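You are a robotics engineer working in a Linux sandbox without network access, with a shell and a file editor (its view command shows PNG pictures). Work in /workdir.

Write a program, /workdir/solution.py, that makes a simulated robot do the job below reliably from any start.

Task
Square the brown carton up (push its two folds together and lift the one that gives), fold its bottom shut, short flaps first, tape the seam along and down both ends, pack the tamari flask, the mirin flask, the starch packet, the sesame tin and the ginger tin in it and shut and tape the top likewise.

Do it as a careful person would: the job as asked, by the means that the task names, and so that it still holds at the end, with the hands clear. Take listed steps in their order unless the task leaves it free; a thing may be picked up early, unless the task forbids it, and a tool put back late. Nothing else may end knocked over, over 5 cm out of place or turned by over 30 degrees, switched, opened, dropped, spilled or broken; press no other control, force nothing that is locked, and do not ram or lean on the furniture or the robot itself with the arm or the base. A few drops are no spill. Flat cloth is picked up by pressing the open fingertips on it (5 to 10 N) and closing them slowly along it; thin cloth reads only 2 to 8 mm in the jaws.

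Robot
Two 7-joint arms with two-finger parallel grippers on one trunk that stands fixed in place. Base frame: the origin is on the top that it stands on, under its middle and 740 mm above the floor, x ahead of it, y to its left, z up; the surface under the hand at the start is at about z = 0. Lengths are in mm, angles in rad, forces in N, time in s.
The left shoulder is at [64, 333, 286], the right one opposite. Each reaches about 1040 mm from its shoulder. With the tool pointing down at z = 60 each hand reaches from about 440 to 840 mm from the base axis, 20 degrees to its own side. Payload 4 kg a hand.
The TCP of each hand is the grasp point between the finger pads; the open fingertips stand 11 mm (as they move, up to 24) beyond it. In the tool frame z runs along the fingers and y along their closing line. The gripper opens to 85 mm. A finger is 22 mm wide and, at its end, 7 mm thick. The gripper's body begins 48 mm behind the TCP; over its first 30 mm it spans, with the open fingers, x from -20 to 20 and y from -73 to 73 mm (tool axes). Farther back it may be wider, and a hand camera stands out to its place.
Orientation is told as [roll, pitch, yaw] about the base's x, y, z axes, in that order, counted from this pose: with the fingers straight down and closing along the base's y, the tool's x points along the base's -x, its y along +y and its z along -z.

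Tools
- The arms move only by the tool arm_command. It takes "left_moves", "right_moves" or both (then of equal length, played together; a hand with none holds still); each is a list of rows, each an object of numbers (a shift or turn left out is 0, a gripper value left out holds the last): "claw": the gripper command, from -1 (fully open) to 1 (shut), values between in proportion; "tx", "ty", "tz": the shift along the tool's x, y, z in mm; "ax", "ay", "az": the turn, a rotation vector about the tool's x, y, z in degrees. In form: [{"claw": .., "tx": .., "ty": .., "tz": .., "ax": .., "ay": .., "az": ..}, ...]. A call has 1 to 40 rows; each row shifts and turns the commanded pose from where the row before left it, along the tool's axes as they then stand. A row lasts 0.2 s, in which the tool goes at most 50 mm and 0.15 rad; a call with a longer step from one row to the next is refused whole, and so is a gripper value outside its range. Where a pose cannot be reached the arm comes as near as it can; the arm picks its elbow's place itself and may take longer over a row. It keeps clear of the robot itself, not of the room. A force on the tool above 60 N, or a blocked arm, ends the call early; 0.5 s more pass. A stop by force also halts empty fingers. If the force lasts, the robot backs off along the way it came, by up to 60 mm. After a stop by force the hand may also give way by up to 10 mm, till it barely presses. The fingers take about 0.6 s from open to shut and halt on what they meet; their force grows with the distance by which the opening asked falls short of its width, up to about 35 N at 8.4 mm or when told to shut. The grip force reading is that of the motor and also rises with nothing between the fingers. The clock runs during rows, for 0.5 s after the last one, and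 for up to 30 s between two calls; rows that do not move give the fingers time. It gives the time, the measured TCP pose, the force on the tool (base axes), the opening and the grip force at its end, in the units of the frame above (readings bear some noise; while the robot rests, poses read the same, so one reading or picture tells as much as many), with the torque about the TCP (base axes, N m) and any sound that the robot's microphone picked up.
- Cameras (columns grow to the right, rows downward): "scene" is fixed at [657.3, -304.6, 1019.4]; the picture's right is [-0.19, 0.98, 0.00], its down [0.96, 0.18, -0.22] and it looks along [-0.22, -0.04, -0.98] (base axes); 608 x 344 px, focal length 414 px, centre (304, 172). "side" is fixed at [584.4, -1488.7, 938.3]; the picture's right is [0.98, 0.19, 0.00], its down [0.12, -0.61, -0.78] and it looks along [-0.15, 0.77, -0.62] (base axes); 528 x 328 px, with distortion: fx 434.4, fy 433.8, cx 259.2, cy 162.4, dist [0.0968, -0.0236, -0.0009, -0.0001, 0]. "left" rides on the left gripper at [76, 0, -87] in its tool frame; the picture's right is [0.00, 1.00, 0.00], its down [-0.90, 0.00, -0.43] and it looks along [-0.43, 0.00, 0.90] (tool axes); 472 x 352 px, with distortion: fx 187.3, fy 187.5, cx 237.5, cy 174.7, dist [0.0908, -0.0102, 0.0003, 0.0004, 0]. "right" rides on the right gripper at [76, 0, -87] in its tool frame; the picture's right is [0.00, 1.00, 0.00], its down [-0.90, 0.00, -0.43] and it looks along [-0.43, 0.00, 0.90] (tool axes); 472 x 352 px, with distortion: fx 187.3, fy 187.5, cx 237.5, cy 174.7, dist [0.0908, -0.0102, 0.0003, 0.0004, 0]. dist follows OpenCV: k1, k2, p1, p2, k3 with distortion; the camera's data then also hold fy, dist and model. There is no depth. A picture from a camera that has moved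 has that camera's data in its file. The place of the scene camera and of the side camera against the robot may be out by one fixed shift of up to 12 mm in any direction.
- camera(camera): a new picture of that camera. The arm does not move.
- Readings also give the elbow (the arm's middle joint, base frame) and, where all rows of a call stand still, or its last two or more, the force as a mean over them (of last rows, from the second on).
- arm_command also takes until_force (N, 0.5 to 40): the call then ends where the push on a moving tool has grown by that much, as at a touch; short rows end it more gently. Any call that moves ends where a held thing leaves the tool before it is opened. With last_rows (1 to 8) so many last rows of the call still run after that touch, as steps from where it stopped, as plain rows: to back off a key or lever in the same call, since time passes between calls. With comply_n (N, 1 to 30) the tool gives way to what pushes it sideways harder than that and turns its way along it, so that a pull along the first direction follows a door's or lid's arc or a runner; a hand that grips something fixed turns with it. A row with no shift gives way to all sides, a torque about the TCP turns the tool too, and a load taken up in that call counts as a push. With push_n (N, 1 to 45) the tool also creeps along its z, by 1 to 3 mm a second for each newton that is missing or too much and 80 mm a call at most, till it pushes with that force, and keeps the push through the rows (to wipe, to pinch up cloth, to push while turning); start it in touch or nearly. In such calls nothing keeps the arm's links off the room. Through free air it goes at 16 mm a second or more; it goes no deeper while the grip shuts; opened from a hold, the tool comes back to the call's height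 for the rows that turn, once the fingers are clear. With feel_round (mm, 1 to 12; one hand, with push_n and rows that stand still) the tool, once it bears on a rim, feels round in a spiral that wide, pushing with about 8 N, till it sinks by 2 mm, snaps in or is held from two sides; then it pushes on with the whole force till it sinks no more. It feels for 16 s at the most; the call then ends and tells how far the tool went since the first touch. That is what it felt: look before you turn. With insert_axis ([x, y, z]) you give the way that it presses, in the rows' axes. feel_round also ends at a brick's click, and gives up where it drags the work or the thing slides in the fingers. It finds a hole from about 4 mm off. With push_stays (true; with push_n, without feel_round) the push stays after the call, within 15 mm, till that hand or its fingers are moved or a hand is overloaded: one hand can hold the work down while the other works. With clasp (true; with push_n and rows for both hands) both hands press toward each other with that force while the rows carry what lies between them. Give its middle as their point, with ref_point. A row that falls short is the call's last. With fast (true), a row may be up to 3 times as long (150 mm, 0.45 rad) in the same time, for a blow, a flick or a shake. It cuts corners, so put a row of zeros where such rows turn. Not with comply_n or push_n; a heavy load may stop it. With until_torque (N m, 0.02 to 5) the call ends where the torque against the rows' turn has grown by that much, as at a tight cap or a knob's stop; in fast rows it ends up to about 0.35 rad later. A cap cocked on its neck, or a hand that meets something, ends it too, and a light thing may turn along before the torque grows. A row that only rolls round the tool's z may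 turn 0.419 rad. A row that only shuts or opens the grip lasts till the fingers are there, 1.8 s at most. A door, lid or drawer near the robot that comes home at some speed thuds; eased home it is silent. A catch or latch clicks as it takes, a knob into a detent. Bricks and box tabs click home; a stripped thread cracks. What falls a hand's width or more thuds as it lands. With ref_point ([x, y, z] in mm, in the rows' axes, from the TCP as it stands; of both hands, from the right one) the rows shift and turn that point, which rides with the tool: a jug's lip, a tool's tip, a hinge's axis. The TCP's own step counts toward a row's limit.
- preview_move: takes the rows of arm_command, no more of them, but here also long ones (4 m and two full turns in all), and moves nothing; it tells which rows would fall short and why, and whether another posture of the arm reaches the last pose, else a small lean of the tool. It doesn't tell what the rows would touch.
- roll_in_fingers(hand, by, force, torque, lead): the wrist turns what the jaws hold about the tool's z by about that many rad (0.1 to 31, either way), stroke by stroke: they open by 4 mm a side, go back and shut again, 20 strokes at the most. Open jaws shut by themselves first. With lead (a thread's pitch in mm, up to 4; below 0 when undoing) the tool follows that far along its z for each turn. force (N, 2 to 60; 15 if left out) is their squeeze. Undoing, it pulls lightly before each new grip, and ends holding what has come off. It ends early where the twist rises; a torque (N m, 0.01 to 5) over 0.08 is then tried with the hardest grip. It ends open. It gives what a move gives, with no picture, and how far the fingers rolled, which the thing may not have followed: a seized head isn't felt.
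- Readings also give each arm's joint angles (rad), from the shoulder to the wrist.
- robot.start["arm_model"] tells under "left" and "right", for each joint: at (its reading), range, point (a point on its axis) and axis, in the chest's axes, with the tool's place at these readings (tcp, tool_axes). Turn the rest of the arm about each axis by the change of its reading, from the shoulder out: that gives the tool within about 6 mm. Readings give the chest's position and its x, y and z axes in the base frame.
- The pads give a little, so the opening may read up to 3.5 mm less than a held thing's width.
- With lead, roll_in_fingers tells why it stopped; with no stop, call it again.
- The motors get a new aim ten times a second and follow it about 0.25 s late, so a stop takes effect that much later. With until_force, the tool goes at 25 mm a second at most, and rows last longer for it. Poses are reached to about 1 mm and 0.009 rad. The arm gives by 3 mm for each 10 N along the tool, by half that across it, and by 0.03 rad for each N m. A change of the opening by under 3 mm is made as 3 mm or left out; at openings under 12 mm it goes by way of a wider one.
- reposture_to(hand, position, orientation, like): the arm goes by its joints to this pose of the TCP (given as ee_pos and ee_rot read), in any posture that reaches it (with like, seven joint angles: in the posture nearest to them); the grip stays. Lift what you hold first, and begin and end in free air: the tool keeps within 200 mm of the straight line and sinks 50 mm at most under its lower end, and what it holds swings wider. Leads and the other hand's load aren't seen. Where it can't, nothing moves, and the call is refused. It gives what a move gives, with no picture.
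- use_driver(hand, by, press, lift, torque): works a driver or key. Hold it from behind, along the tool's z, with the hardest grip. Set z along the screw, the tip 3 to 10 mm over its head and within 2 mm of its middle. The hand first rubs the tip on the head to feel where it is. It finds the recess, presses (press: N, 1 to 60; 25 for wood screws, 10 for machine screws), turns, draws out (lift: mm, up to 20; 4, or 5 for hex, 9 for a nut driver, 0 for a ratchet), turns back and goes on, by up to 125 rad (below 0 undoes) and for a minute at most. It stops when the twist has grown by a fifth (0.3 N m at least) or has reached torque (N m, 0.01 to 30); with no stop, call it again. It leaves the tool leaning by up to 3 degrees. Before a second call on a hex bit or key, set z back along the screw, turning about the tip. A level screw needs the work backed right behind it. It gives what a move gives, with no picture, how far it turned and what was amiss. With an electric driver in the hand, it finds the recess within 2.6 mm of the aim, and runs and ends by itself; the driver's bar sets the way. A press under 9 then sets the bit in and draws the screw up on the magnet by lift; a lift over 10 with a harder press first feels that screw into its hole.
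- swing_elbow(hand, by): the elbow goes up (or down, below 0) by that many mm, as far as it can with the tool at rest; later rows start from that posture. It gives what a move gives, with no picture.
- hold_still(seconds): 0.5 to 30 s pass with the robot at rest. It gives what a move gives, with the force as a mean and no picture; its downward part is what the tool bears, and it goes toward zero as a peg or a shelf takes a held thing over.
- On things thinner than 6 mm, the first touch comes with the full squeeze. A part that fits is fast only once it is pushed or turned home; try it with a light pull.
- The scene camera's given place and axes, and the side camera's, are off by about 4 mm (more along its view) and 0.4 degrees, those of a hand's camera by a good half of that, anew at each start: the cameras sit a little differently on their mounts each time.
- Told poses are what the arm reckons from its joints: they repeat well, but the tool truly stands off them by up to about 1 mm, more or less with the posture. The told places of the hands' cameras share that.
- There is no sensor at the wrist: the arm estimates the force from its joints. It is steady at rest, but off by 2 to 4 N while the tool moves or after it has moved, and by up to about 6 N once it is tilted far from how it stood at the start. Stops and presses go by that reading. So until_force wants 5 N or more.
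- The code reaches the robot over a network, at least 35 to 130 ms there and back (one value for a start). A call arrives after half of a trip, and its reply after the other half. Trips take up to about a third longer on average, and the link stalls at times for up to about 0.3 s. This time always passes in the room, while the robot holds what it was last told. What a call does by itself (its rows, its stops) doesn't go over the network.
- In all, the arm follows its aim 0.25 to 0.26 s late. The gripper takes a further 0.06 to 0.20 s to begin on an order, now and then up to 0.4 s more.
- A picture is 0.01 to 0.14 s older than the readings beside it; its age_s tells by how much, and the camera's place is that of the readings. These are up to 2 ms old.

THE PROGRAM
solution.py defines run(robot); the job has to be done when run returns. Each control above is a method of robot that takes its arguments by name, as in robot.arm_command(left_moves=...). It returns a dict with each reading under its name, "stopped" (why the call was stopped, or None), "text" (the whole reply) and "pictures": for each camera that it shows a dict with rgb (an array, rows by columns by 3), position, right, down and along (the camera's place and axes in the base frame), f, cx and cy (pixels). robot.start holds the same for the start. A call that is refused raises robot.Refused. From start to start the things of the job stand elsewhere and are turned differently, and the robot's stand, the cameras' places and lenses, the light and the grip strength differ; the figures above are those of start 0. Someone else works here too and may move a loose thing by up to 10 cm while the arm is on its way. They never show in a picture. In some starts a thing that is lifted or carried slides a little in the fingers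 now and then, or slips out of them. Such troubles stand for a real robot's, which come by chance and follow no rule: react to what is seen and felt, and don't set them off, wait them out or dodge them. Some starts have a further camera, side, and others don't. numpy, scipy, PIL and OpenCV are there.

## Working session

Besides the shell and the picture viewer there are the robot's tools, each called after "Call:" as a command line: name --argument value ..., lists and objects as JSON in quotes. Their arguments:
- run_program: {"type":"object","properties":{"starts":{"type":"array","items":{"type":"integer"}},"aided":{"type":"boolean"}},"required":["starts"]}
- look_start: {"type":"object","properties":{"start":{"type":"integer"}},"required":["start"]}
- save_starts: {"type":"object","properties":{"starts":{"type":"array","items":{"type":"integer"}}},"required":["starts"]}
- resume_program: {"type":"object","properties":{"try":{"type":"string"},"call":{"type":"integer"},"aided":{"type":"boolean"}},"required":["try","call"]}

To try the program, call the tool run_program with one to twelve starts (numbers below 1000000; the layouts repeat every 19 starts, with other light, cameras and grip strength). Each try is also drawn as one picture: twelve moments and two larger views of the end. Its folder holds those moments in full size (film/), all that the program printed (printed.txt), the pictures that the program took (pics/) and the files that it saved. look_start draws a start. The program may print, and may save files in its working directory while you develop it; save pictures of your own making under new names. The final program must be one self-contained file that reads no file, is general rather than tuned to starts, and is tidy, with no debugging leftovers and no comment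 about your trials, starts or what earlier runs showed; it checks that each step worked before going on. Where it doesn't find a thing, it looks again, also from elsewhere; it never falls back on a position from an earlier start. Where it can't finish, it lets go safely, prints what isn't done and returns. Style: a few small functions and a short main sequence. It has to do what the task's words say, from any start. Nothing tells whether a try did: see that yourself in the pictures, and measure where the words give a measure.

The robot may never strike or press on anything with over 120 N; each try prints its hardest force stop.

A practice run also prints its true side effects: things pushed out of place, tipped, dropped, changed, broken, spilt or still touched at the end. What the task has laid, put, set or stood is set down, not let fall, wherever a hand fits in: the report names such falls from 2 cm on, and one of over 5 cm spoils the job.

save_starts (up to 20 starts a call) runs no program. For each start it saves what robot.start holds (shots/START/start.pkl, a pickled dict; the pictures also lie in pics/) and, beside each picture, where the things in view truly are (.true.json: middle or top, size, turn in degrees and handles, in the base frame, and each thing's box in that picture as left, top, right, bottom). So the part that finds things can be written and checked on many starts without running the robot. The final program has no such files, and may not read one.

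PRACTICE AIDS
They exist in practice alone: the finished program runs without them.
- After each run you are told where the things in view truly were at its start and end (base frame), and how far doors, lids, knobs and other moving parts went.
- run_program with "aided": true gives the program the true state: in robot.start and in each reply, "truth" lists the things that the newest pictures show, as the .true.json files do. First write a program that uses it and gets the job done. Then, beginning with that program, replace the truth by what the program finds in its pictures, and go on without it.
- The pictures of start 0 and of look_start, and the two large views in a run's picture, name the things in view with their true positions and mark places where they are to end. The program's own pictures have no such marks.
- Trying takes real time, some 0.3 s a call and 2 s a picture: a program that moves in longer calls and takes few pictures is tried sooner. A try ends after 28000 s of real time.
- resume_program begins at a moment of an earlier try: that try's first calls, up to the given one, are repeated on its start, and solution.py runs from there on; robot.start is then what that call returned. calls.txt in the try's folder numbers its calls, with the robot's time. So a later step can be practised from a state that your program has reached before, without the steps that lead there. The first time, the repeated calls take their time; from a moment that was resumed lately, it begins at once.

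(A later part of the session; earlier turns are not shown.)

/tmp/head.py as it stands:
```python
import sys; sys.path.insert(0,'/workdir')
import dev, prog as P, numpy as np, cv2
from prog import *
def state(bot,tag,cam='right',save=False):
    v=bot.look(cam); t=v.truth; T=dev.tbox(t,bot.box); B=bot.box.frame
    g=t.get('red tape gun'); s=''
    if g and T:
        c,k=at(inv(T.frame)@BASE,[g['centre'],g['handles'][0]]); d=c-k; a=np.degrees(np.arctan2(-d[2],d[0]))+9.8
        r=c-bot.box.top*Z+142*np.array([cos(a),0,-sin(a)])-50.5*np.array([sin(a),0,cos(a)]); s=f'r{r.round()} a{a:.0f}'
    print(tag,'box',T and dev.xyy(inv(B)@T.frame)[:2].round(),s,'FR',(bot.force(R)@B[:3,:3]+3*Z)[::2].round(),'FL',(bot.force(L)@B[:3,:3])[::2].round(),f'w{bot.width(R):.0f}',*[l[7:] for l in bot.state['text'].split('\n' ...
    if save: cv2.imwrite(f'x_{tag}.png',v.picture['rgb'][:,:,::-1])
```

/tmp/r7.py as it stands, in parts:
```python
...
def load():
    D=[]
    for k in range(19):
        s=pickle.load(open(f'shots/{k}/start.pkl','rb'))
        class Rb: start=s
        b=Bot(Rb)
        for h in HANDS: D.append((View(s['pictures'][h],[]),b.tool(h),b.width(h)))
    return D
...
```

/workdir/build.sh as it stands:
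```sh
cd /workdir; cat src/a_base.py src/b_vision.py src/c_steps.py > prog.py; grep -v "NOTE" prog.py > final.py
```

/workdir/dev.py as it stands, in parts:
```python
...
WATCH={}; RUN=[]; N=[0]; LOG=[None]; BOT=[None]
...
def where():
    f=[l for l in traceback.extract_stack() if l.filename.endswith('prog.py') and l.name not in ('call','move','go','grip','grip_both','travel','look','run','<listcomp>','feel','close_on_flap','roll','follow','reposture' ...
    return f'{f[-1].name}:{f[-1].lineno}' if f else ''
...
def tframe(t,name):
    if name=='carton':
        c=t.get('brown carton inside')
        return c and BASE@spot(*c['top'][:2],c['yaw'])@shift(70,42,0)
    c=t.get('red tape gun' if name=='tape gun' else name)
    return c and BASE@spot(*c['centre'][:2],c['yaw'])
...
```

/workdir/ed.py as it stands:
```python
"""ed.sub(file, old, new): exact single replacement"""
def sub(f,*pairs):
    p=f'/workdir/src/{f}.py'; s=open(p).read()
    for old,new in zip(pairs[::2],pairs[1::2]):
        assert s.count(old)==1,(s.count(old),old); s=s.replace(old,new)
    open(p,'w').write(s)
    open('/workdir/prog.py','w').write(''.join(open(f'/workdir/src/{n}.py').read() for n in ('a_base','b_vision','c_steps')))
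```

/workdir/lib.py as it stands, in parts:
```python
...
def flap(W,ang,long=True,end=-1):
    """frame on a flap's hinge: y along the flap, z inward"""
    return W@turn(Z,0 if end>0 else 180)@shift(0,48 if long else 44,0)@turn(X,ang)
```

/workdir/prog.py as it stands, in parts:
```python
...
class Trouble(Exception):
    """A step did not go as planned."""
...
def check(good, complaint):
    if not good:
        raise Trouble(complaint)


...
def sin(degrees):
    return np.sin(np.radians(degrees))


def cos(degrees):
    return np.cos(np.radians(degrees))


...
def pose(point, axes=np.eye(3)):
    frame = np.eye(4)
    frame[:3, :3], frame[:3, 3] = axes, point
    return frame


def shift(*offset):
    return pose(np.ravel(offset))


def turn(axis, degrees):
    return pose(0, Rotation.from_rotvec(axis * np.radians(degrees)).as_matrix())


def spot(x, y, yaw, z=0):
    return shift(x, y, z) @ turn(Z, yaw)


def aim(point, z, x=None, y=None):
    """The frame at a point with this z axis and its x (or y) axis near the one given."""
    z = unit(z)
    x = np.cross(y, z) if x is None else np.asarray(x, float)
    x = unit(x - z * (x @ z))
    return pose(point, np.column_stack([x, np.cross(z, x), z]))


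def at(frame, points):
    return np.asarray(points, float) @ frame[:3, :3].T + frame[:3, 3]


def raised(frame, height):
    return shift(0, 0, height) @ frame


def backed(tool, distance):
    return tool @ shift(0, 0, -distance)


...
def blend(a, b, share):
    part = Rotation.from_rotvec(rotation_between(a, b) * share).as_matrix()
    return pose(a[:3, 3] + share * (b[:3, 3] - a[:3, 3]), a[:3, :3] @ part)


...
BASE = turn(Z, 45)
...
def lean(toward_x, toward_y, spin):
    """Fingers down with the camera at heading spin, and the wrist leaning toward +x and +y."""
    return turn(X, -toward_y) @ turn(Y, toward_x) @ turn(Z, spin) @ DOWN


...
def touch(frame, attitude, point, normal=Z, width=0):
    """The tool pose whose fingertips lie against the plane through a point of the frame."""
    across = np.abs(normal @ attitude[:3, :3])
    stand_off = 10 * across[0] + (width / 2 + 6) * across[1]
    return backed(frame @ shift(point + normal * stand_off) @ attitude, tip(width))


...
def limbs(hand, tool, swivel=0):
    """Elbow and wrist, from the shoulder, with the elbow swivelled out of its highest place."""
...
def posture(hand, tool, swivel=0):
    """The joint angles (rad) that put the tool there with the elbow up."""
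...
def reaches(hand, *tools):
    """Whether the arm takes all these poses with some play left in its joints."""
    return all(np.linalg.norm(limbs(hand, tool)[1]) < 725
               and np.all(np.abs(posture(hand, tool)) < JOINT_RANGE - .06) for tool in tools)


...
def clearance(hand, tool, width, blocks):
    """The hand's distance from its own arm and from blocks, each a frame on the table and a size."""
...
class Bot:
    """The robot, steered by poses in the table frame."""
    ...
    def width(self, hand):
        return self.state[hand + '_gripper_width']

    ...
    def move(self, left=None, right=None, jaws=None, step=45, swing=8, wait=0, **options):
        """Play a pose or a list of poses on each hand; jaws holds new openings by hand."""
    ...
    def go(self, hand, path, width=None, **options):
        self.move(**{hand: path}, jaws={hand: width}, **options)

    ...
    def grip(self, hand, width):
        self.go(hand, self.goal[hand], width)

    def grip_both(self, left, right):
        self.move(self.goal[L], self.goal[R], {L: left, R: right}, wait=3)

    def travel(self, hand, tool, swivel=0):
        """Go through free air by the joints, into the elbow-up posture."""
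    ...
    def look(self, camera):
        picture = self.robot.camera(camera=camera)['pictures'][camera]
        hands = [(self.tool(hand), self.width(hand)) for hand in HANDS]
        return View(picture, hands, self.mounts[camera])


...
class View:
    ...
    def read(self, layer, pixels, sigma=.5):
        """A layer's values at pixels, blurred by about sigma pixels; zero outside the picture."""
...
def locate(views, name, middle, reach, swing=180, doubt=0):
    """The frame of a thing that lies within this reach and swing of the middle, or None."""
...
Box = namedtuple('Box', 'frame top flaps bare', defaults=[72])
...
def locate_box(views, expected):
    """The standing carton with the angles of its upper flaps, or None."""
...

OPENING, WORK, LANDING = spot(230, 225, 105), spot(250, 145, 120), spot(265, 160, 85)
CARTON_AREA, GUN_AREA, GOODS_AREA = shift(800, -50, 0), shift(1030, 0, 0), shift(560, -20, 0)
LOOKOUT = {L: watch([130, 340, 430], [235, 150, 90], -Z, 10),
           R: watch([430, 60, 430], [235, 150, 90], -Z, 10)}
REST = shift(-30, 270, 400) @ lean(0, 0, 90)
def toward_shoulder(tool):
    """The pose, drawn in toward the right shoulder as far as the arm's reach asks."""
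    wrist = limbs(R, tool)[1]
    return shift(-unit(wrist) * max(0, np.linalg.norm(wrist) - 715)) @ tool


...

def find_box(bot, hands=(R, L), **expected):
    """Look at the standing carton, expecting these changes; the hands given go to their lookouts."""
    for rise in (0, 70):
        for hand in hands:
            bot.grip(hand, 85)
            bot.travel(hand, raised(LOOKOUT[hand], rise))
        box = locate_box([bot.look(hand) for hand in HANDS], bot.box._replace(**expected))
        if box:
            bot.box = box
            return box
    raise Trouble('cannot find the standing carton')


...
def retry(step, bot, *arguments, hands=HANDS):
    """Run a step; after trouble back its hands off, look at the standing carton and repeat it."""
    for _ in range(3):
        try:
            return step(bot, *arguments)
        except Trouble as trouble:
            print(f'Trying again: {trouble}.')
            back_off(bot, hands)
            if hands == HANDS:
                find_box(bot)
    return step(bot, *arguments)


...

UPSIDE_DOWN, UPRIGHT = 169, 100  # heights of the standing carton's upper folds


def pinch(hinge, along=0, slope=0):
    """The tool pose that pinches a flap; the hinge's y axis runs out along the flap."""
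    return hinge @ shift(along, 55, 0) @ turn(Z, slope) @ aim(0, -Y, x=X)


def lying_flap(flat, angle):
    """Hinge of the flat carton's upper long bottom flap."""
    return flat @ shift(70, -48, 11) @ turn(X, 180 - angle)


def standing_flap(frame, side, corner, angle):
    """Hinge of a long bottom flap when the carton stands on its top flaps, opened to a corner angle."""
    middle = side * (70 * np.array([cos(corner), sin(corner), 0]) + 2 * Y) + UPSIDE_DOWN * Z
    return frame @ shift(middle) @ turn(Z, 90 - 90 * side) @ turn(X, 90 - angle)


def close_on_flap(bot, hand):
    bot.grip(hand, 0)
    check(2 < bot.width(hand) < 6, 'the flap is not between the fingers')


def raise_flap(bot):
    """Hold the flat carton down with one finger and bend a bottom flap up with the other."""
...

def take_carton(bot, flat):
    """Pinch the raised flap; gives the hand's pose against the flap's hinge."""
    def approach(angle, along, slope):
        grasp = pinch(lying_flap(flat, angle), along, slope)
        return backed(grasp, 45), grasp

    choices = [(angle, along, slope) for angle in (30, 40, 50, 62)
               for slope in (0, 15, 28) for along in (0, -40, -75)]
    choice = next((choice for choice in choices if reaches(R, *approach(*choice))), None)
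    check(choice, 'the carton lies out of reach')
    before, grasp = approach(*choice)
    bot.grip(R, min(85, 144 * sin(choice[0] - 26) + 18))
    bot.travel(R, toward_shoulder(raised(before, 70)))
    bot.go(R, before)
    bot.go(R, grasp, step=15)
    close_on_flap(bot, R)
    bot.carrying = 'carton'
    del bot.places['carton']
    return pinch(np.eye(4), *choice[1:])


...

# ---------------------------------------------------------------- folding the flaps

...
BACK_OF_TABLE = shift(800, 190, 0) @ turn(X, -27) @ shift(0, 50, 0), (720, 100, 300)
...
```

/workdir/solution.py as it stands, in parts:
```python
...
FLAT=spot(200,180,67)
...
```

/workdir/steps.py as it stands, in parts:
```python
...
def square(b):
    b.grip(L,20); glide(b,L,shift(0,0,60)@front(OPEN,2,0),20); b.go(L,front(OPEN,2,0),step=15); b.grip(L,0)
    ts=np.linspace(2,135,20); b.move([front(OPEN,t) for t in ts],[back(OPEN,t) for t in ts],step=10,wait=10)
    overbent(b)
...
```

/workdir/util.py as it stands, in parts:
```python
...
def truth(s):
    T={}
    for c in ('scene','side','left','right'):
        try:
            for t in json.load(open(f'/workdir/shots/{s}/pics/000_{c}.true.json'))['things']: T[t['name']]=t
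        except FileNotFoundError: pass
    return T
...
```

```bash
cd /workdir; cp -r src old/src_083; cat > e_tmp.py <<'EOF'
from ed import sub
s=open('src/c_steps.py').read()
a=s.index("def take_carton("); b=s.index("# ---------------------------------------------------------------- folding the flaps")
new='''def take_carton(bot, flat, corner):
    """Pinch the raised flap and lift the carton; gives the hand's pose against the flap's hinge."""
    def approach(angle, along, slope):
        grasp = pinch(lying_flap(flat, corner, angle), along, slope)
        return backed(grasp, 45), grasp

    def suits(tools):
        return reaches(R, *tools) and min(clearance(R, tool, 40, [BACK_OF_TABLE]) for tool in tools) > 20

    choices = [(angle, along, slope) for angle in (30, 40, 50, 62)
               for slope in (0, 15, 28) for along in (0, -40, -75)]
    choice = next((choice for choice in choices if suits(approach(*choice))), None)
    check(choice, 'the carton lies out of reach')
    before, grasp = approach(*choice)
    bot.grip(R, min(85, 144 * sin(choice[0] - 26) + 17 + corner / 2))
    bot.travel(R, toward_shoulder(raised(before, 70)))
    bot.go(R, before)
    bot.go(R, grasp, step=15)
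    close_on_flap(bot, R)
    bot.carrying = 'carton'
    bot.places.pop('carton', None)
    lying, grasp = lying_flap(flat, corner, choice[0]), pinch(np.eye(4), *choice[1:])
    hanging = aim([*lying[:2, 3], 255], np.cross(lying[:3, 0], Z), y=Z)
    lift = [pose(blend(lying, hanging, rise)[:3, 3], blend(lying, hanging, share)[:3, :3])
            for rise, share in ((.15, .05), (.6, .4), (1, 1))]
    bot.go(R, [toward_shoulder(frame @ grasp) for frame in lift])
    return grasp


def carry_carton(bot, grasp, stations, hinge):
    """Carry the hanging carton through these places, and lower it until its flap's hinge is in place."""
    for x, y, yaw in stations:
        bot.travel(R, spot(x, y, yaw, 255) @ turn(X, 90) @ grasp)
    bot.travel(R, raised(hinge @ grasp, max(60, 160 - hinge[2, 3])))
    bot.go(R, hinge @ grasp, step=12)
    check(bot.width(R) > 2, 'the carton slipped out of the fingers')


def fetch_carton(bot):
    """Bring the flat carton over the goods and lay it where both hands reach its folds."""
    grasp = take_carton(bot, raise_flap(bot), FLAT)
    carry_carton(bot, grasp, [(680, -120, -10), (520, 20, 10), (330, 180, 50)], lying_flap(LYING, FLAT, 55))
    bot.carrying = None
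    bot.grip(R, 25)
    bot.go(R, [backed(bot.goal[R], 40), raised(backed(bot.goal[R], 60), 100)], step=20)


def push_folds(bot):
    """Push the two folds together and lift the far one until the carton is square; gives its frame."""
    def hands(corner, squeeze, up=0):
        near_fold = [squeeze - 170, 0, 2.5 + 11 * sin(corner / 3) + up]
        far_fold = [30 + 140 * cos(corner) + 4 * sin(corner) - squeeze, 0, 144 * sin(corner) + up]
        return (touch(flat, lean(-corner / 3, 0, 180), near_fold, -X),
                touch(flat, lean(-corner / 5, 0, 180), far_fold, X))

    def follow(*stations, **options):
        bot.move(*zip(*[hands(*station) for station in stations]), **options)

    flat = look_for(bot, HANDS, lambda views: locate(views, 'carton', LYING, 110, 30, .2), 'the flat carton')
    bot.grip_both(0, 0)
    for hand, tool in zip(HANDS, hands(FLAT, -10, 130)):
        bot.travel(hand, tool)
    follow((FLAT, -10, 25))
    follow((FLAT, -10), (FLAT, 6), (8, 10), (8, 18), step=4, wait=2)
    follow((15, 15), (25, 8), (35, 4), *[(corner, 2) for corner in range(50, 91, 10)], step=8, wait=2)
    follow((75, 2), (60, 1), (45, 0), (AJAR, -3), (AJAR, -15), step=12)
    follow((AJAR, -15, 130))
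    bot.travel(L, REST)
    return flat


def stand_carton(bot):
    """Square the carton up, and stand it on its top flaps with the right hand holding a bottom flap."""
    grasp = take_carton(bot, push_folds(bot), AJAR)
    hinge = standing_flap(STANDING, -1, AJAR, 28)
    carry_carton(bot, grasp, [(280, 200, 0)], hinge)
    bot.grip(R, 13)
    bot.go(R, pinch(hinge), step=10, swing=4)
    close_on_flap(bot, R)


def set_corners(bot):
    """Overbend the corners by the two long flaps, so that they spring back to square."""
    def hands(stations):
        return ([pinch(standing_flap(frame, 1, corner, 3), -70) for frame, corner in stations],
                [pinch(standing_flap(frame, -1, corner, 28)) for frame, corner in stations])

    grasp = pinch(standing_flap(STANDING, 1, AJAR, 0), -70)
    bot.grip(L, 60)
    bot.travel(L, raised(grasp, 60))
    bot.go(L, grasp, step=15)
    close_on_flap(bot, L)
    bot.move(*hands([(STANDING, corner) for corner in np.linspace(AJAR, 135, 15)]), step=10, wait=10)
    bot.move(*hands([(STANDING, corner) for corner in np.linspace(135, 90, 8)]), step=10)
    bot.move(*hands([(raised(blend(STANDING, WORK, share), 4 * sin(180 * share)), 90)
                     for share in np.linspace(0, 1, 6)]), step=10)
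    bot.carrying = None
    bot.grip_both(20, 20)
    bot.move(backed(bot.goal[L], 70), backed(bot.goal[R], 70), step=20)


def square_up(bot):
    bot.go(L, pose([240, 220, 380], bot.goal[L][:3, :3]))
    bot.travel(L, REST)
    retry(fetch_carton, bot, hands=[R])
    retry(stand_carton, bot)
    set_corners(bot)
    bot.box = Box(WORK, UPSIDE_DOWN, (0, 0, 0, -26))
    find_box(bot)


'''
open('src/c_steps.py','w').write(s[:a]+new+s[b:])
sub('c_steps',
"OPENING, WORK, LANDING = spot(230, 225, 105), spot(250, 145, 120), spot(265, 160, 85)",
"LYING, STANDING = spot(222, 190, 72), spot(230, 225, 105)\nWORK, LANDING = spot(250, 145, 120), spot(265, 160, 85)",
"""def lying_flap(flat, angle):
    \"\"\"Hinge of the flat carton's upper long bottom flap.\"\"\"
    return flat @ shift(70, -48, 11) @ turn(X, 180 - angle)
""",
"""def lying_flap(flat, corner, angle):
    \"\"\"Hinge of the upper long bottom flap when the carton lies, opened to a corner angle.\"\"\"
    return flat @ shift(140 * cos(corner) - 70, -48, 6 + 140 * sin(corner)) @ turn(X, 180 - angle)
""",
"UPSIDE_DOWN, UPRIGHT = 169, 100  # heights of the standing carton's upper folds\n",
"FLAT, AJAR = 2, 35  # corner angles at first, and after springing back from square\nUPSIDE_DOWN, UPRIGHT = 169, 100  # heights of the standing carton's upper folds\n",
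'''def find_box(bot, hands=(R, L), **expected):
    """Look at the standing carton, expecting these changes; the hands given go to their lookouts."""
    for rise in (0, 70):
        for hand in hands:
            bot.grip(hand, 85)
            bot.travel(hand, raised(LOOKOUT[hand], rise))
        box = locate_box([bot.look(hand) for hand in HANDS], bot.box._replace(**expected))
        if box:
            bot.box = box
            return box
    raise Trouble('cannot find the standing carton')
''',
'''def find_carton(bot, finder, hands=(R, L)):
    """What a finder makes of the carton between the arms; the hands given go to their lookouts."""
    for rise in (0, 70):
        for hand in hands:
            bot.grip(hand, 85)
            bot.travel(hand, raised(LOOKOUT[hand], rise))
        found = finder([bot.look(hand) for hand in HANDS])
        if found is not None:
            return found
    raise Trouble('cannot make out the carton')


def find_box(bot, hands=(R, L), **expected):
    """Look at the standing carton, expecting these changes."""
    bot.box = find_carton(bot, lambda views: locate_box(views, bot.box._replace(**expected)), hands)
    return bot.box
''',
"look_for(bot, HANDS, lambda views: locate(views, 'carton', LYING, 110, 30, .2), 'the flat carton')",
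"find_carton(bot, lambda views: locate(views, 'carton', LYING, 110, 30, .2))",
"if hands == HANDS:\n","if hands == HANDS and bot.box:\n")
EOF
python e_tmp.py; sed -i "s/'follow','reposture')/'follow','reposture','find_carton','<lambda>')/" dev.py
python - <<'EOF'
from prog import *
np.set_printoptions(precision=2,suppress=True,linewidth=200)
for along in (0,-40,-75):
  for slope in (0,15,28):
    g=pinch(np.eye(4),along,slope); h=lying_flap(LYING,FLAT,55); s=standing_flap(STANDING,-1,AJAR,28)
    T=[spot(x,y,yaw,255)@turn(X,90)@g for x,y,yaw in ((680,-120,-10),(520,20,10),(330,180,50))]+[raised(h@g,150),h@g,raised(backed(h@g,60),100)]
    t=pinch(lying_flap(spot(215,190,73),AJAR,30),along,slope)
    print(along,slope,[int(reaches(R,x)) for x in T],[round(clearance(R,x,25,[BACK_OF_TABLE])) for x in T],'repinch',reaches(R,t,backed(t,45)),[round(clearance(R,x,40,[BACK_OF_TABLE])) for x in (t,backed(t,45),raised(backed(t,45),70))],reaches(R,spot(280,200,0,255)@turn(X,90)@g,s@g,raised(s@g,60)))
print(reaches(L,pinch(standing_flap(STANDING,1,AJAR,0),-70)))
import util
for s in range(19):
    t=util.truth(s); t=t if isinstance(t,dict) else {x['name']:x for x in t}
    if 'carton leaflet' in t: c=t['carton leaflet']; print(s,at(BASE,c['centre']),c['size'],c['yaw']+45,end=' | ')
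EOF
```

```text
0 0 [1, 1, 1, 1, 1, 1] [220, 183, 152, 38, 13, 30] repinch True [1, 14, 46] True
0 15 [1, 1, 1, 1, 1, 1] [200, 179, 165, 63, 21, 74] repinch True [26, 54, 86] True
0 28 [1, 1, 1, 1, 1, 1] [179, 158, 163, 89, 35, 108] repinch True [52, 87, 117] True
-40 0 [1, 1, 1, 1, 1, 1] [209, 164, 179, 72, 33, 65] repinch True [36, 48, 80] True
-40 15 [1, 1, 1, 1, 1, 1] [192, 157, 188, 99, 46, 110] repinch True [62, 88, 120] True
-40 28 [1, 1, 1, 1, 0, 1] [169, 144, 167, 102, 67, 90] repinch True [88, 95, 99] False
-75 0 [1, 1, 1, 1, 1, 1] [192, 148, 182, 102, 54, 97] repinch True [67, 78, 110] True
-75 15 [1, 1, 1, 1, 1, 1] [185, 140, 178, 130, 74, 128] repinch True [94, 118, 130] True
-75 28 [1, 1, 1, 0, 0, 0] [160, 126, 161, 81, 41, 69] repinch False [70, 79, 82] False
True
8 [861.26 302.64 133.  ] [420.0, 193.0, 265.0] 5.0 | 9 [649.83 314.66 133.  ] [420.0, 193.0, 265.0] -5.0 | 18 [704.28 294.16 133.  ] [420.0, 193.0, 265.0] -8.0 | 
```

```bash
cd /workdir; python - <<'EOF'
from prog import *
import util,dev
np.set_printoptions(precision=2,suppress=True,linewidth=200)
for along,slope in ((-40,28),(-75,28),(-75,15)):
    g=pinch(np.eye(4),along,slope)
    for a in (35,45,55,65):
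        h=lying_flap(LYING,FLAT,a); T=[raised(h@g,150),h@g,raised(backed(h@g,60),100)]
        print(along,slope,a,[int(reaches(R,x)) for x in T],posture(R,T[1]),round(np.linalg.norm(limbs(R,T[1])[1])))
out=[]
for s in range(19):
    t=util.truth(s); t=t if isinstance(t,dict) else {x['name']:x for x in t}
    F=dev.tframe(t,'carton')
    if F is None: continue
    F=F@shift(0,22,0)
    ch=[(a,al,sl) for a in (30,40,50,62) for sl in (0,15,28) for al in (0,-40,-75)]
    out.append((s,next(c for c in ch if reaches(R,(g:=pinch(lying_flap(F,2,c[0]),*c[1:])),backed(g,45)))))
print(out)
EOF
```

```text
-40 28 35 [1, 1, 1] [-0.1   1.03  0.    2.39 -1.74  1.06  2.22] 287
-40 28 45 [1, 0, 1] [ 0.02  0.9   0.    2.48 -1.94  0.96  2.29] 259
-40 28 55 [1, 0, 1] [ 0.19  0.76 -0.    2.54 -2.17  0.85  2.36] 240
-40 28 65 [1, 0, 1] [ 0.39  0.65  0.    2.57 -2.45  0.7   2.44] 232
-75 28 35 [0, 0, 0] [-0.18  1.07 -0.    2.48 -1.74  1.06  2.36] 260
-75 28 45 [0, 0, 0] [-0.05  0.93  0.    2.58 -1.96  0.99  2.45] 229
-75 28 55 [0, 0, 0] [ 0.14  0.8  -0.    2.65 -2.23  0.92  2.52] 207
-75 28 65 [0, 0, 0] [ 0.38  0.67  0.    2.68 -2.53  0.81  2.56] 197
-75 15 35 [1, 1, 1] [-0.1   0.96  0.    2.29 -1.39  0.96  1.88] 319
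-75 15 45 [1, 1, 1] [ 0.01  0.81 -0.    2.38 -1.52  0.82  1.89] 292
-75 15 55 [1, 1, 1] [ 0.17  0.67  0.    2.43 -1.66  0.65  1.87] 274
-75 15 65 [1, 1, 1] [ 0.36  0.56 -0.    2.46 -1.8   0.46  1.82] 266
[(0, (30, 0, 0)), (1, (30, 0, 0)), (2, (30, 0, 15)), (3, (30, 0, 0)), (4, (30, 0, 0)), (5, (30, 0, 0)), (6, (50, 0, 28)), (7, (30, 0, 0)), (8, (30, -40, 15)), (9, (30, 0, 0)), (10, (30, -75, 15)), (11, (30, -40, 0)), (12, (30, 0, 0)), (13, (30, 0, 0)), (14, (30, 0, 0)), (15, (30, -75, 0)), (16, (30, 0, 0)), (17, (30, 0, 0)), (18, (30, 0, 0))]
```

```bash
cd /workdir; cat > e_tmp.py <<'EOF'
from ed import sub
sub('c_steps',
"""    carry_carton(bot, grasp, [(680, -120, -10), (520, 20, 10), (330, 180, 50)], lying_flap(LYING, FLAT, 55))
""",
"""    hinges = [lying_flap(LYING, FLAT, angle) for angle in (55, 45, 35)]
    hinge = next((hinge for hinge in hinges if reaches(R, hinge @ grasp)), hinges[-1])
    carry_carton(bot, grasp, [(680, -120, -10), (520, 20, 10), (330, 180, 50)], hinge)
""",
"for slope in (0, 15, 28) for along in (0, -40, -75)]","for slope in (0, 15, 28) for along in (0, -40, -75) if slope - along < 100]")
EOF
python e_tmp.py; cat /tmp/head.py - > solution.py <<'EOF'
def main(robot):
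    bot=Bot(robot); bot.mounts['side']=0
    dev.WATCH.update({n:'side' for n in ('push_folds','take_carton','carry_carton','stand_carton','set_corners')})
    square_up(bot)
def run(robot): dev.go(robot,main)
EOF
```

```text
(no output)
```

Call:
run_program --starts '[9]' --aided true

```text
start 9: the program ran to its end; ended at 203 s after 106 calls; force stops 0; side effects: none; picture: runs/089_start9/film.png
truly, at the start (base frame, mm): brown carton middle [467.0, -435.0, 2.0], turned -39.0 degrees; tamari flask middle [189.0, -460.0, 17.0], turned -4.0 degrees; brown carton inside top [440.0, -467.0, 74.0], turned -39.0 degrees; mirin flask middle [361.0, -193.0, 17.0], turned 130.0 degrees; starch packet middle [309.0, -357.0, 18.0], turned 25.0 degrees; sesame tin middle [455.0, -243.0, 19.0], turned -157.0 degrees; ginger tin middle [366.0, -292.0, 20.0], turned -138.0 degrees; brown carton left bottom flap middle [393.0, -478.0, 8.0], turned to 0.0 degrees (shut 90.0, open 0.0); brown carton front bottom flap middle [414.0, -500.0, 2.0], turned to 0.0 degrees (shut 90.0, open 0.0); brown carton left wall middle [443.0, -416.0, 8.0], turned to 2.0 degrees (shut 90.0, open 0.0); brown carton back bottom flap middle [522.0, -588.0, 11.0], turned to 0.0 degrees (shut 90.0, open 0.0); brown carton back wall middle [575.0, -523.0, 11.0], turned to 178.0 degrees (shut 90.0, open 0.0); brown carton right bottom flap middle [548.0, -604.0, 4.0], turned to -0.0 degrees (shut 90.0, open 0.0); carton leaflet middle [682.0, -237.0, 133.0], turned -50.0 degrees; brown carton left top flap middle [494.0, -354.0, 8.0], turned to 0.0 degrees (shut 90.0, open 0.0); brown carton front top flap middle [519.0, -369.0, 2.0], turned to 0.0 degrees (shut 90.0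, open 0.0)
truly, at the end (base frame, mm): brown carton middle [207.0, -64.0, 119.0], turned -105.0 degrees; tamari flask middle [189.0, -460.0, 17.0], turned -4.0 degrees; brown carton inside top [276.0, -82.0, 161.0], turned -105.0 degrees; mirin flask middle [369.0, -218.0, 17.0], turned 145.0 degrees; starch packet middle [309.0, -357.0, 18.0], turned 25.0 degrees; sesame tin middle [455.0, -243.0, 19.0], turned -157.0 degrees; ginger tin middle [366.0, -292.0, 20.0], turned -138.0 degrees; brown carton left bottom flap middle [304.0, 20.0, 199.0], turned to -1.4 degrees (shut 90.0, open 0.0); brown carton right bottom flap middle [251.0, -178.0, 199.0], turned to 0.1 degrees (shut 90.0, open 0.0); brown carton back bottom flap middle [363.0, -99.0, 199.0], turned to -28.0 degrees (shut 90.0, open 0.0); brown carton front bottom flap middle [206.0, -63.0, 203.0], turned to -1.3 degrees (shut 90.0, open 0.0); brown carton left wall middle [304.0, 19.0, 119.0], turned to 92.4 degrees (shut 90.0, open 0.0); brown carton right wall middle [251.0, -178.0, 119.0], turned to 92.4 degrees (shut 90.0, open 0.0); brown carton back wall middle [347.0, -95.0, 119.0], turned to 87.6 degrees (shut 90.0, open 0.0); brown carton left top flap middle [304.0, 19.0, 39.0], turned to -0.6 degrees (shut 90.0, open 0.0); brown carton right top flap middle [251.0, -177.0, 39.0], turned to 0.9 degrees (shut 90.0, open 0.0)
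truly, parts that move: brown carton left bottom flap turns from 90 (shut) to 0 (open) degrees: 0 at the start, -1.5 to 0 on the way, -1.4 at the end; brown carton front bottom flap turns from 90 (shut) to 0 (open) degrees: 0 at the start, -2.5 to 0.9 on the way, -1.3 at the end; brown carton left wall turns from 90 (shut) to 0 (open) degrees: 2 at the start, 2 to 135 on the way, 92.4 at the end; brown carton back bottom flap turns from 90 (shut) to 0 (open) degrees: 0 at the start, -60.4 to 0.4 on the way, -28 at the end; brown carton back wall turns from 90 (shut) to 0 (open) degrees: 178 at the start, 45 to 178 on the way, 87.6 at the end; brown carton right bottom flap turns from 90 (shut) to 0 (open) degrees: -0 at the start, -0 to 0.1 on the way, 0.1 at the end; brown carton left top flap turns from 90 (shut) to 0 (open) degrees: 0 at the start, -0.6 to 0 on the way, -0.6 at the end; brown carton front top flap turns from 90 (shut) to 0 (open) degrees: 0 at the start, -0.1 to 1.1 on the way, 0 at the end
done
```

```bash
cd /workdir; sed -n '/carry_carton/,$p' runs/089_start9/log.txt | sed -E 's/ (bbf|btf|fbf|ftf|lbf|ltf|rbf|rtf|rw)=-?[0-9]\b//g; s/ +/ /g' | awk '{ if ($0 ~ /^ \[/ || $0=="") printf "%s", $0; else printf "\n%s", $0 }' | cut -c1-215
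```

```text
#32 67s carry_carton:799 R[ 680. -120. 310.] e0 F[ 0.7 0.3 -0.4] w3.4 
#33 69s carry_carton:799 R[520. 20. 310.] e0 F[-0.7 -0. 0.2] w3.4 
#34 72s carry_carton:799 R[330. 180. 310.] e0 F[ 2.5 -0.1 -0.2] w3.4 
#35 76s carry_carton:800 R[320. 232. 205.] e0 F[ 0.4 -1.3 -1.5] w3.4 
#36 79s carry_carton:801 R[319. 231. 56.] e1 F[ 1.3 -0.3 3. ] w3.4  [[198. 121.6 3. ] yaw 72.0 tilt 1 bbf=-53 bw=178 lw=2]
#38 80s fetch_carton:812 R[320. 231. 55.] e1 F[ 0.8 -1. 1.3] w24.7 
#39 82s fetch_carton:813 R[353. 221. 205.] e1 F[ 1.6 -2. -0.2] w24.7 
#40 84s push_folds:827 R[352. 221. 205.] e0 F[ 0.5 -1.2 -0.2] w84.7  [[185.3 125.9 2. ] yaw 74.0 tilt 0 bbf=-28 bw=178 lw=2]
#42 91s push_folds:827 R[341. 101. 368.] e0 F[ 1.5 -0.8 0.8] w84.7 
#43 91s push_folds:827 L[-30. 270. 400.] e0 F[ 1.2 -0.8 -1.2] w85.1  [[185.3 125.9 2. ] yaw 74.0 tilt 0 bbf=-28 bw=178 lw=2]
#45 94s push_folds:827 L[177. 255. 369.] e0 F[-0.4 -0. 2.3] w85.1 
 #47 push_folds:827 locate q-0.03 carton [205. 192.4 73.5] err [-1. -0.1 -0.5] [[185.3 125.9 2. ] yaw 74.0 tilt 0 bbf=-28 bw=178 lw=2]
#48 96s push_folds:828 L[177. 255. 369.] e1 F[-0.3 -0. 2. ] w0.0 R[341. 101. 368.] e0 F[0.7 0.3 1.1] w0.0  [[185.3 125.9 2. ] yaw 74.0 tilt 0 bbf=-28 bw=178 lw=2]
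#50 106s push_folds:830 L[151. 10. 156.] e0 F[ 0.5 -0.2 1. ] w0.0 
#51 119s push_folds:830 R[258. 374. 159.] e0 F[-1.1 -0.8 -0.2] w0.0 
#52 120s push_folds:831 L[151. 10. 51.] e0 F[-0.8 -0.1 1.8] w0.0 R[259. 374. 54.] e0 F[ 1.6 -0.2 1.2] w0.0  [[185.3 125.9 2. ] yaw 74.0 tilt 0 bbf=-28 bw=178 lw=2]
#54 124s push_folds:832 L[154. 21. 28.] e16 F[ -7.5 -23.8 -1. ] w0.0 R[257. 364. 53.] e21 F[ 8.5 25.2 2.2] w0.0  [[186.7 127.3 3. ] yaw 74.0 tilt 1 bbf=-28 bw=167 lw=13 rw=13]
#56 132s push_folds:833 L[152. 12. 28.] e1 F[-0.3 -0.1 -1.9] w0.0 R[215. 225. 166.] e0 F[0.5 2.5 1.6] w0.0  [[186. 129.4 9. ] yaw 75.0 tilt 4 bbf=-28 bw=83 lw=97 rw=97]
#58 136s push_folds:834 L[148. 1. 28.] e1 F[0.7 0.7 0.8] w0.0 R[254. 355. 105.] e1 F[0.7 1.3 0.6] w0.0  [[186.7 128.7 2. ] yaw 74.0 tilt 0 bbf=-28 bw=139 lw=41 rw=41]
#60 137s push_folds:835 L[148. 2. 158.] e1 F[-0. 0.1 0. ] w0.0 R[253. 355. 237.] e1 F[ 0.8 -0.5 -1.6] w0.0  [[186.7 128.7 2. ] yaw 74.0 tilt 0 bbf=-28 bw=139 lw=41 rw=41]
#62 145s push_folds:836 L[-30. 270. 400.] e0 F[ 1.9 -0.5 0.5] w0.0 
#63 146s take_carton:781 R[253. 355. 236.] e1 F[ 0.8 -0.5 -1.6] w44.8  [[186.7 128.7 2. ] yaw 74.0 tilt 0 bbf=-28 bw=139 lw=41 rw=41]
#65 152s take_carton:782 R[335. 158. 207.] e0 F[ 1.2 -1.5 -0.2] w44.8 
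#66 153s take_carton:783 R[335. 159. 136.] e1 F[ 1.6 0.9 -1.2] w44.8  [[186.7 128.7 2. ] yaw 74.0 tilt 0 bbf=-28 bw=139 lw=41 rw=41]
#68 154s take_carton:784 R[298. 169. 114.] e1 F[ 0.3 -0.1 0.6] w44.8  [[186.7 128.7 2. ] yaw 74.0 tilt 0 bbf=-28 bw=139 lw=41 rw=41]
#70 156s take_carton:785 R[298. 169. 114.] e0 F[0.5 0.2 0.6] w3.4  [[188.1 123. 2. ] yaw 73.0 tilt 0 bbf=-30 bw=143 lw=37 rw=37]
#72 158s take_carton:792 R[253. 183. 310.] e0 F[ 1.7 -0.8 -0.7] w3.4  [[314. 111.7 168. ] yaw 74.0 tilt 64 bbf=-26 bw=129 lw=51 rw=51]
#74 163s carry_carton:799 R[240. 200. 310.] e0 F[ 0.5 -0.6 -1. ] w3.4 
#75 166s carry_carton:800 R[300. 225. 277.] e0 F[ 0.9 0.5 -1.1] w3.4 
#76 168s carry_carton:801 R[300. 226. 217.] e1 F[ 1.1 -0.6 -2.8] w3.4  [[154.9 241.1 124. ] yaw -75.0 tilt 89 bbf=-28 bw=129 lw=51 rw=51]
#78 169s stand_carton:845 R[300. 226. 217.] e0 F[ 1.5 0.1 -0.9] w12.9  [[155.6 239. 119. ] yaw -73.0 tilt 90 bbf=-28 bw=129 lw=51 rw=51]
#80 170s stand_carton:846 R[310. 187. 218.] e0 F[ 0.6 -0.8 -1. ] w12.9  [[156.3 238.3 119. ] yaw -74.0 tilt 90 bbf=-28 bw=130 lw=50 rw=50]
#82 172s stand_carton:847 R[310. 187. 217.] e0 F[ 0.6 -1.8 -0.7] w3.4  [[154.1 239. 120. ] yaw -75.0 tilt 90 bbf=-28 bw=130 lw=50 rw=50]
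#84 173s set_corners:857 L[-30. 270. 400.] e1 F[ 1.8 -0.2 0.5] w60.4  [[154.1 239. 120. ] yaw -75.0 tilt 90 bbf=-28 bw=130 lw=50 rw=50]
#86 175s set_corners:858 L[192. 201. 284.] e0 F[-0.1 0.4 0.4] w60.4 
#87 177s set_corners:859 L[192. 202. 224.] e1 F[-0.6 -0.8 2.8] w60.4  [[154.1 239. 120. ] yaw -75.0 tilt 90 bbf=-28 bw=130 lw=50 rw=50]
#89 178s set_corners:860 L[190. 204. 223.] e3 F[-4.9 2.7 2.8] w3.4  [[171.8 262.3 120. ] yaw -74.0 tilt 90 bbf=-27 bw=142 lw=38 rw=38]
#91 184s set_corners:861 L[209. 100. 224.] e4 F[-1.3 8.5 1.1] w3.4 R[291. 290. 217.] e3 F[ 1. -6.9 1. ] w3.4 
 
#93 187s set_corners:862 L[176. 138. 224.] e0 F[ 1.8 -1.6 1.1] w3.4 R[324. 250. 217.] e0 F[-0.5 0.5 0.7] w3.4  [[162.6 198. 120. ] yaw -75.0 tilt 90 bbf=-28 bw=86 lw=94 rw=94]
#95 190s set_corners:863 L[220. 47. 224.] e1 F[-1.1 1.4 1.7] w3.4 R[335. 194. 217.] e1 F[ 1.5 -0.5 1.3] w3.4  [[192.3 101.8 120. ] yaw -60.0 tilt 90 bbf=-28 bw=86 lw=94 rw=94]
#97 192s set_corners:866 L[220. 47. 224.] e1 F[-0.2 1.3 0.7] w20.1 R[335. 194. 217.] e0 F[ 1.3 -0.4 1.4] w20.1  [[191.6 101.1 119. ] yaw -60.0 tilt 90 bbf=-28 bw=88 lw=92 rw=92]
#99 194s set_corners:867 L[217. 46. 294.] e1 F[ 0.7 -0.1 -0.7] w20.1 R[363. 210. 280.] e0 F[-0.4 -1. 0. ] w20.1  [[191.6 101.1 119. ] yaw -60.0 tilt 90 bbf=-28 bw=88 lw=92 rw=92]
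#101 195s find_box:673 R[363. 210. 279.] e0 F[-0.5 -1.2 0. ] w84.7 
#102 198s find_box:673 R[341. 101. 369.] e0 F[ 2.1 -1.7 0.4] w84.7 
#103 200s find_box:673 L[217. 46. 293.] e1 F[ 0.5 -0.4 -0.8] w85.1 
#104 203s find_box:673 L[177. 254. 370.] e0 F[ 1.1 -0.3 -0.5] w85.1 
 #106 find_box:673 locate_box q0.55 [252.8 138.9 119.9] [ -2 2 -2 -28] err [ 1.7 -0.6 -0.1] [-1. 2. -1. 0.] [[191.6 101.1 119. ] yaw -60.0 tilt 90 bbf=-28 bw=88 lw=92 rw=92]
```

```bash
cd /workdir; python - <<'EOF'
from prog import *
import pickle,glob,json
np.set_printoptions(precision=0,suppress=True,linewidth=200)
for r in ('089_start9','081_start237'):
  for f in sorted(glob.glob(f'runs/{r}/see/*.pkl'))[:7]:
    d=pickle.load(open(f,'rb')); vs=d['args'][0]; vs=vs if isinstance(vs,list) else [vs]
    t={}
    for v in vs: t.update(v['truth'])
    print(f[5:],d['where'],'mirin flask' in t and at(BASE,t['mirin flask']['centre']))
EOF
python -c "
import cv2,numpy as np
r='/workdir/runs/089_start9/'
import glob
fs=sorted(glob.glob(r+'w0*.png')); print([f[-7:-4] for f in fs])
cv2.imwrite('/workdir/v/a.png',np.hstack([cv2.resize(cv2.imread(f)[20:200,130:400],None,fx=1.7,fy=1.7) for f in fs[3:6]]))"
```

```text
089_start9/see/008_locate.pkl survey:633 [392. 119.  17.]
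089_start9/see/010_locate.pkl close_in:649 [392. 119.  17.]
089_start9/see/020_locate.pkl close_in:649 [392. 119.  17.]
089_start9/see/047_locate.pkl push_folds:827 [392. 119.  17.]
089_start9/see/106_locate_box.pkl find_box:673 [415. 107.  17.]
081_start237/see/008_locate.pkl survey:632 [392. 119.  17.]
081_start237/see/010_locate.pkl close_in:648 [392. 119.  17.]
081_start237/see/020_locate.pkl close_in:648 [392. 119.  17.]
081_start237/see/049_locate_box.pkl find_box:664 [412. 114.  17.]
081_start237/see/061_locate_box.pkl find_box:664 [412. 114.  17.]
081_start237/see/077_locate_box.pkl find_box:664 [412. 114.  17.]
081_start237/see/082_locate.pkl survey:632 [412. 114.  17.]
['021', '024', '026', '028', '030', '036', '040', '043', '048', '052', '054', '056', '058', '060', '063', '066', '068', '070', '072', '076', '078', '080', '082', '084', '087', '089', '091', '093', '095', '097', '099']
```

View /workdir/v/a.png

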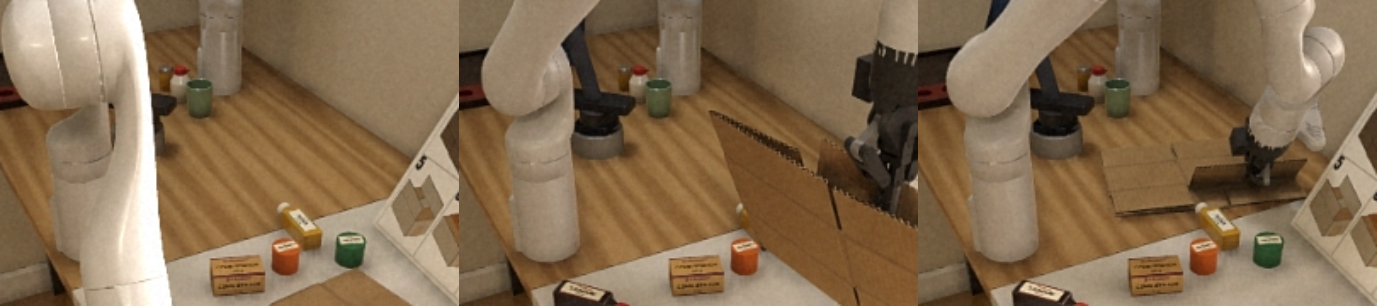

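```bash
cd /workdir; ls; wc -l src/*.py; cat build.sh; cat ed.py; cat whole.py; cat /tmp/head.py
```

```text
__pycache__
build.sh
data.py
dev.py
dry.py
dv.py
e_tmp.py
ed.py
ev.sh
final.py
lg.sh
lib.py
mont.py
old
pics
plan.py
prog.py
runs
shots
solution.py
src
start0
steps.py
tm.py
util.py
v
whole.py
  304 src/a_base.py
  296 src/b_vision.py
  709 src/c_steps.py
 1309 total
cd /workdir; cat src/a_base.py src/b_vision.py src/c_steps.py > prog.py; grep -v "NOTE" prog.py > final.py
"""ed.sub(file, old, new): exact single replacement"""
def sub(f,*pairs):
    p=f'/workdir/src/{f}.py'; s=open(p).read()
    for old,new in zip(pairs[::2],pairs[1::2]):
        assert s.count(old)==1,(s.count(old),old); s=s.replace(old,new)
    open(p,'w').write(s)
    open('/workdir/prog.py','w').write(''.join(open(f'/workdir/src/{n}.py').read() for n in ('a_base','b_vision','c_steps')))
import sys; sys.path.insert(0,'/workdir')
import dev
def run(robot):
    dev.go(robot)
import sys; sys.path.insert(0,'/workdir')
import dev, prog as P, numpy as np, cv2
from prog import *
def state(bot,tag,cam='right',save=False):
    v=bot.look(cam); t=v.truth; T=dev.tbox(t,bot.box); B=bot.box.frame
    g=t.get('red tape gun'); s=''
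    if g and T:
        c,k=at(inv(T.frame)@BASE,[g['centre'],g['handles'][0]]); d=c-k; a=np.degrees(np.arctan2(-d[2],d[0]))+9.8
        r=c-bot.box.top*Z+142*np.array([cos(a),0,-sin(a)])-50.5*np.array([sin(a),0,cos(a)]); s=f'r{r.round()} a{a:.0f}'
    print(tag,'box',T and dev.xyy(inv(B)@T.frame)[:2].round(),s,'FR',(bot.force(R)@B[:3,:3]+3*Z)[::2].round(),'FL',(bot.force(L)@B[:3,:3])[::2].round(),f'w{bot.width(R):.0f}',*[l[7:] for l in bot.state['text'].split('\n') if l.startswith('heard')])
    if save: cv2.imwrite(f'x_{tag}.png',v.picture['rgb'][:,:,::-1])
```

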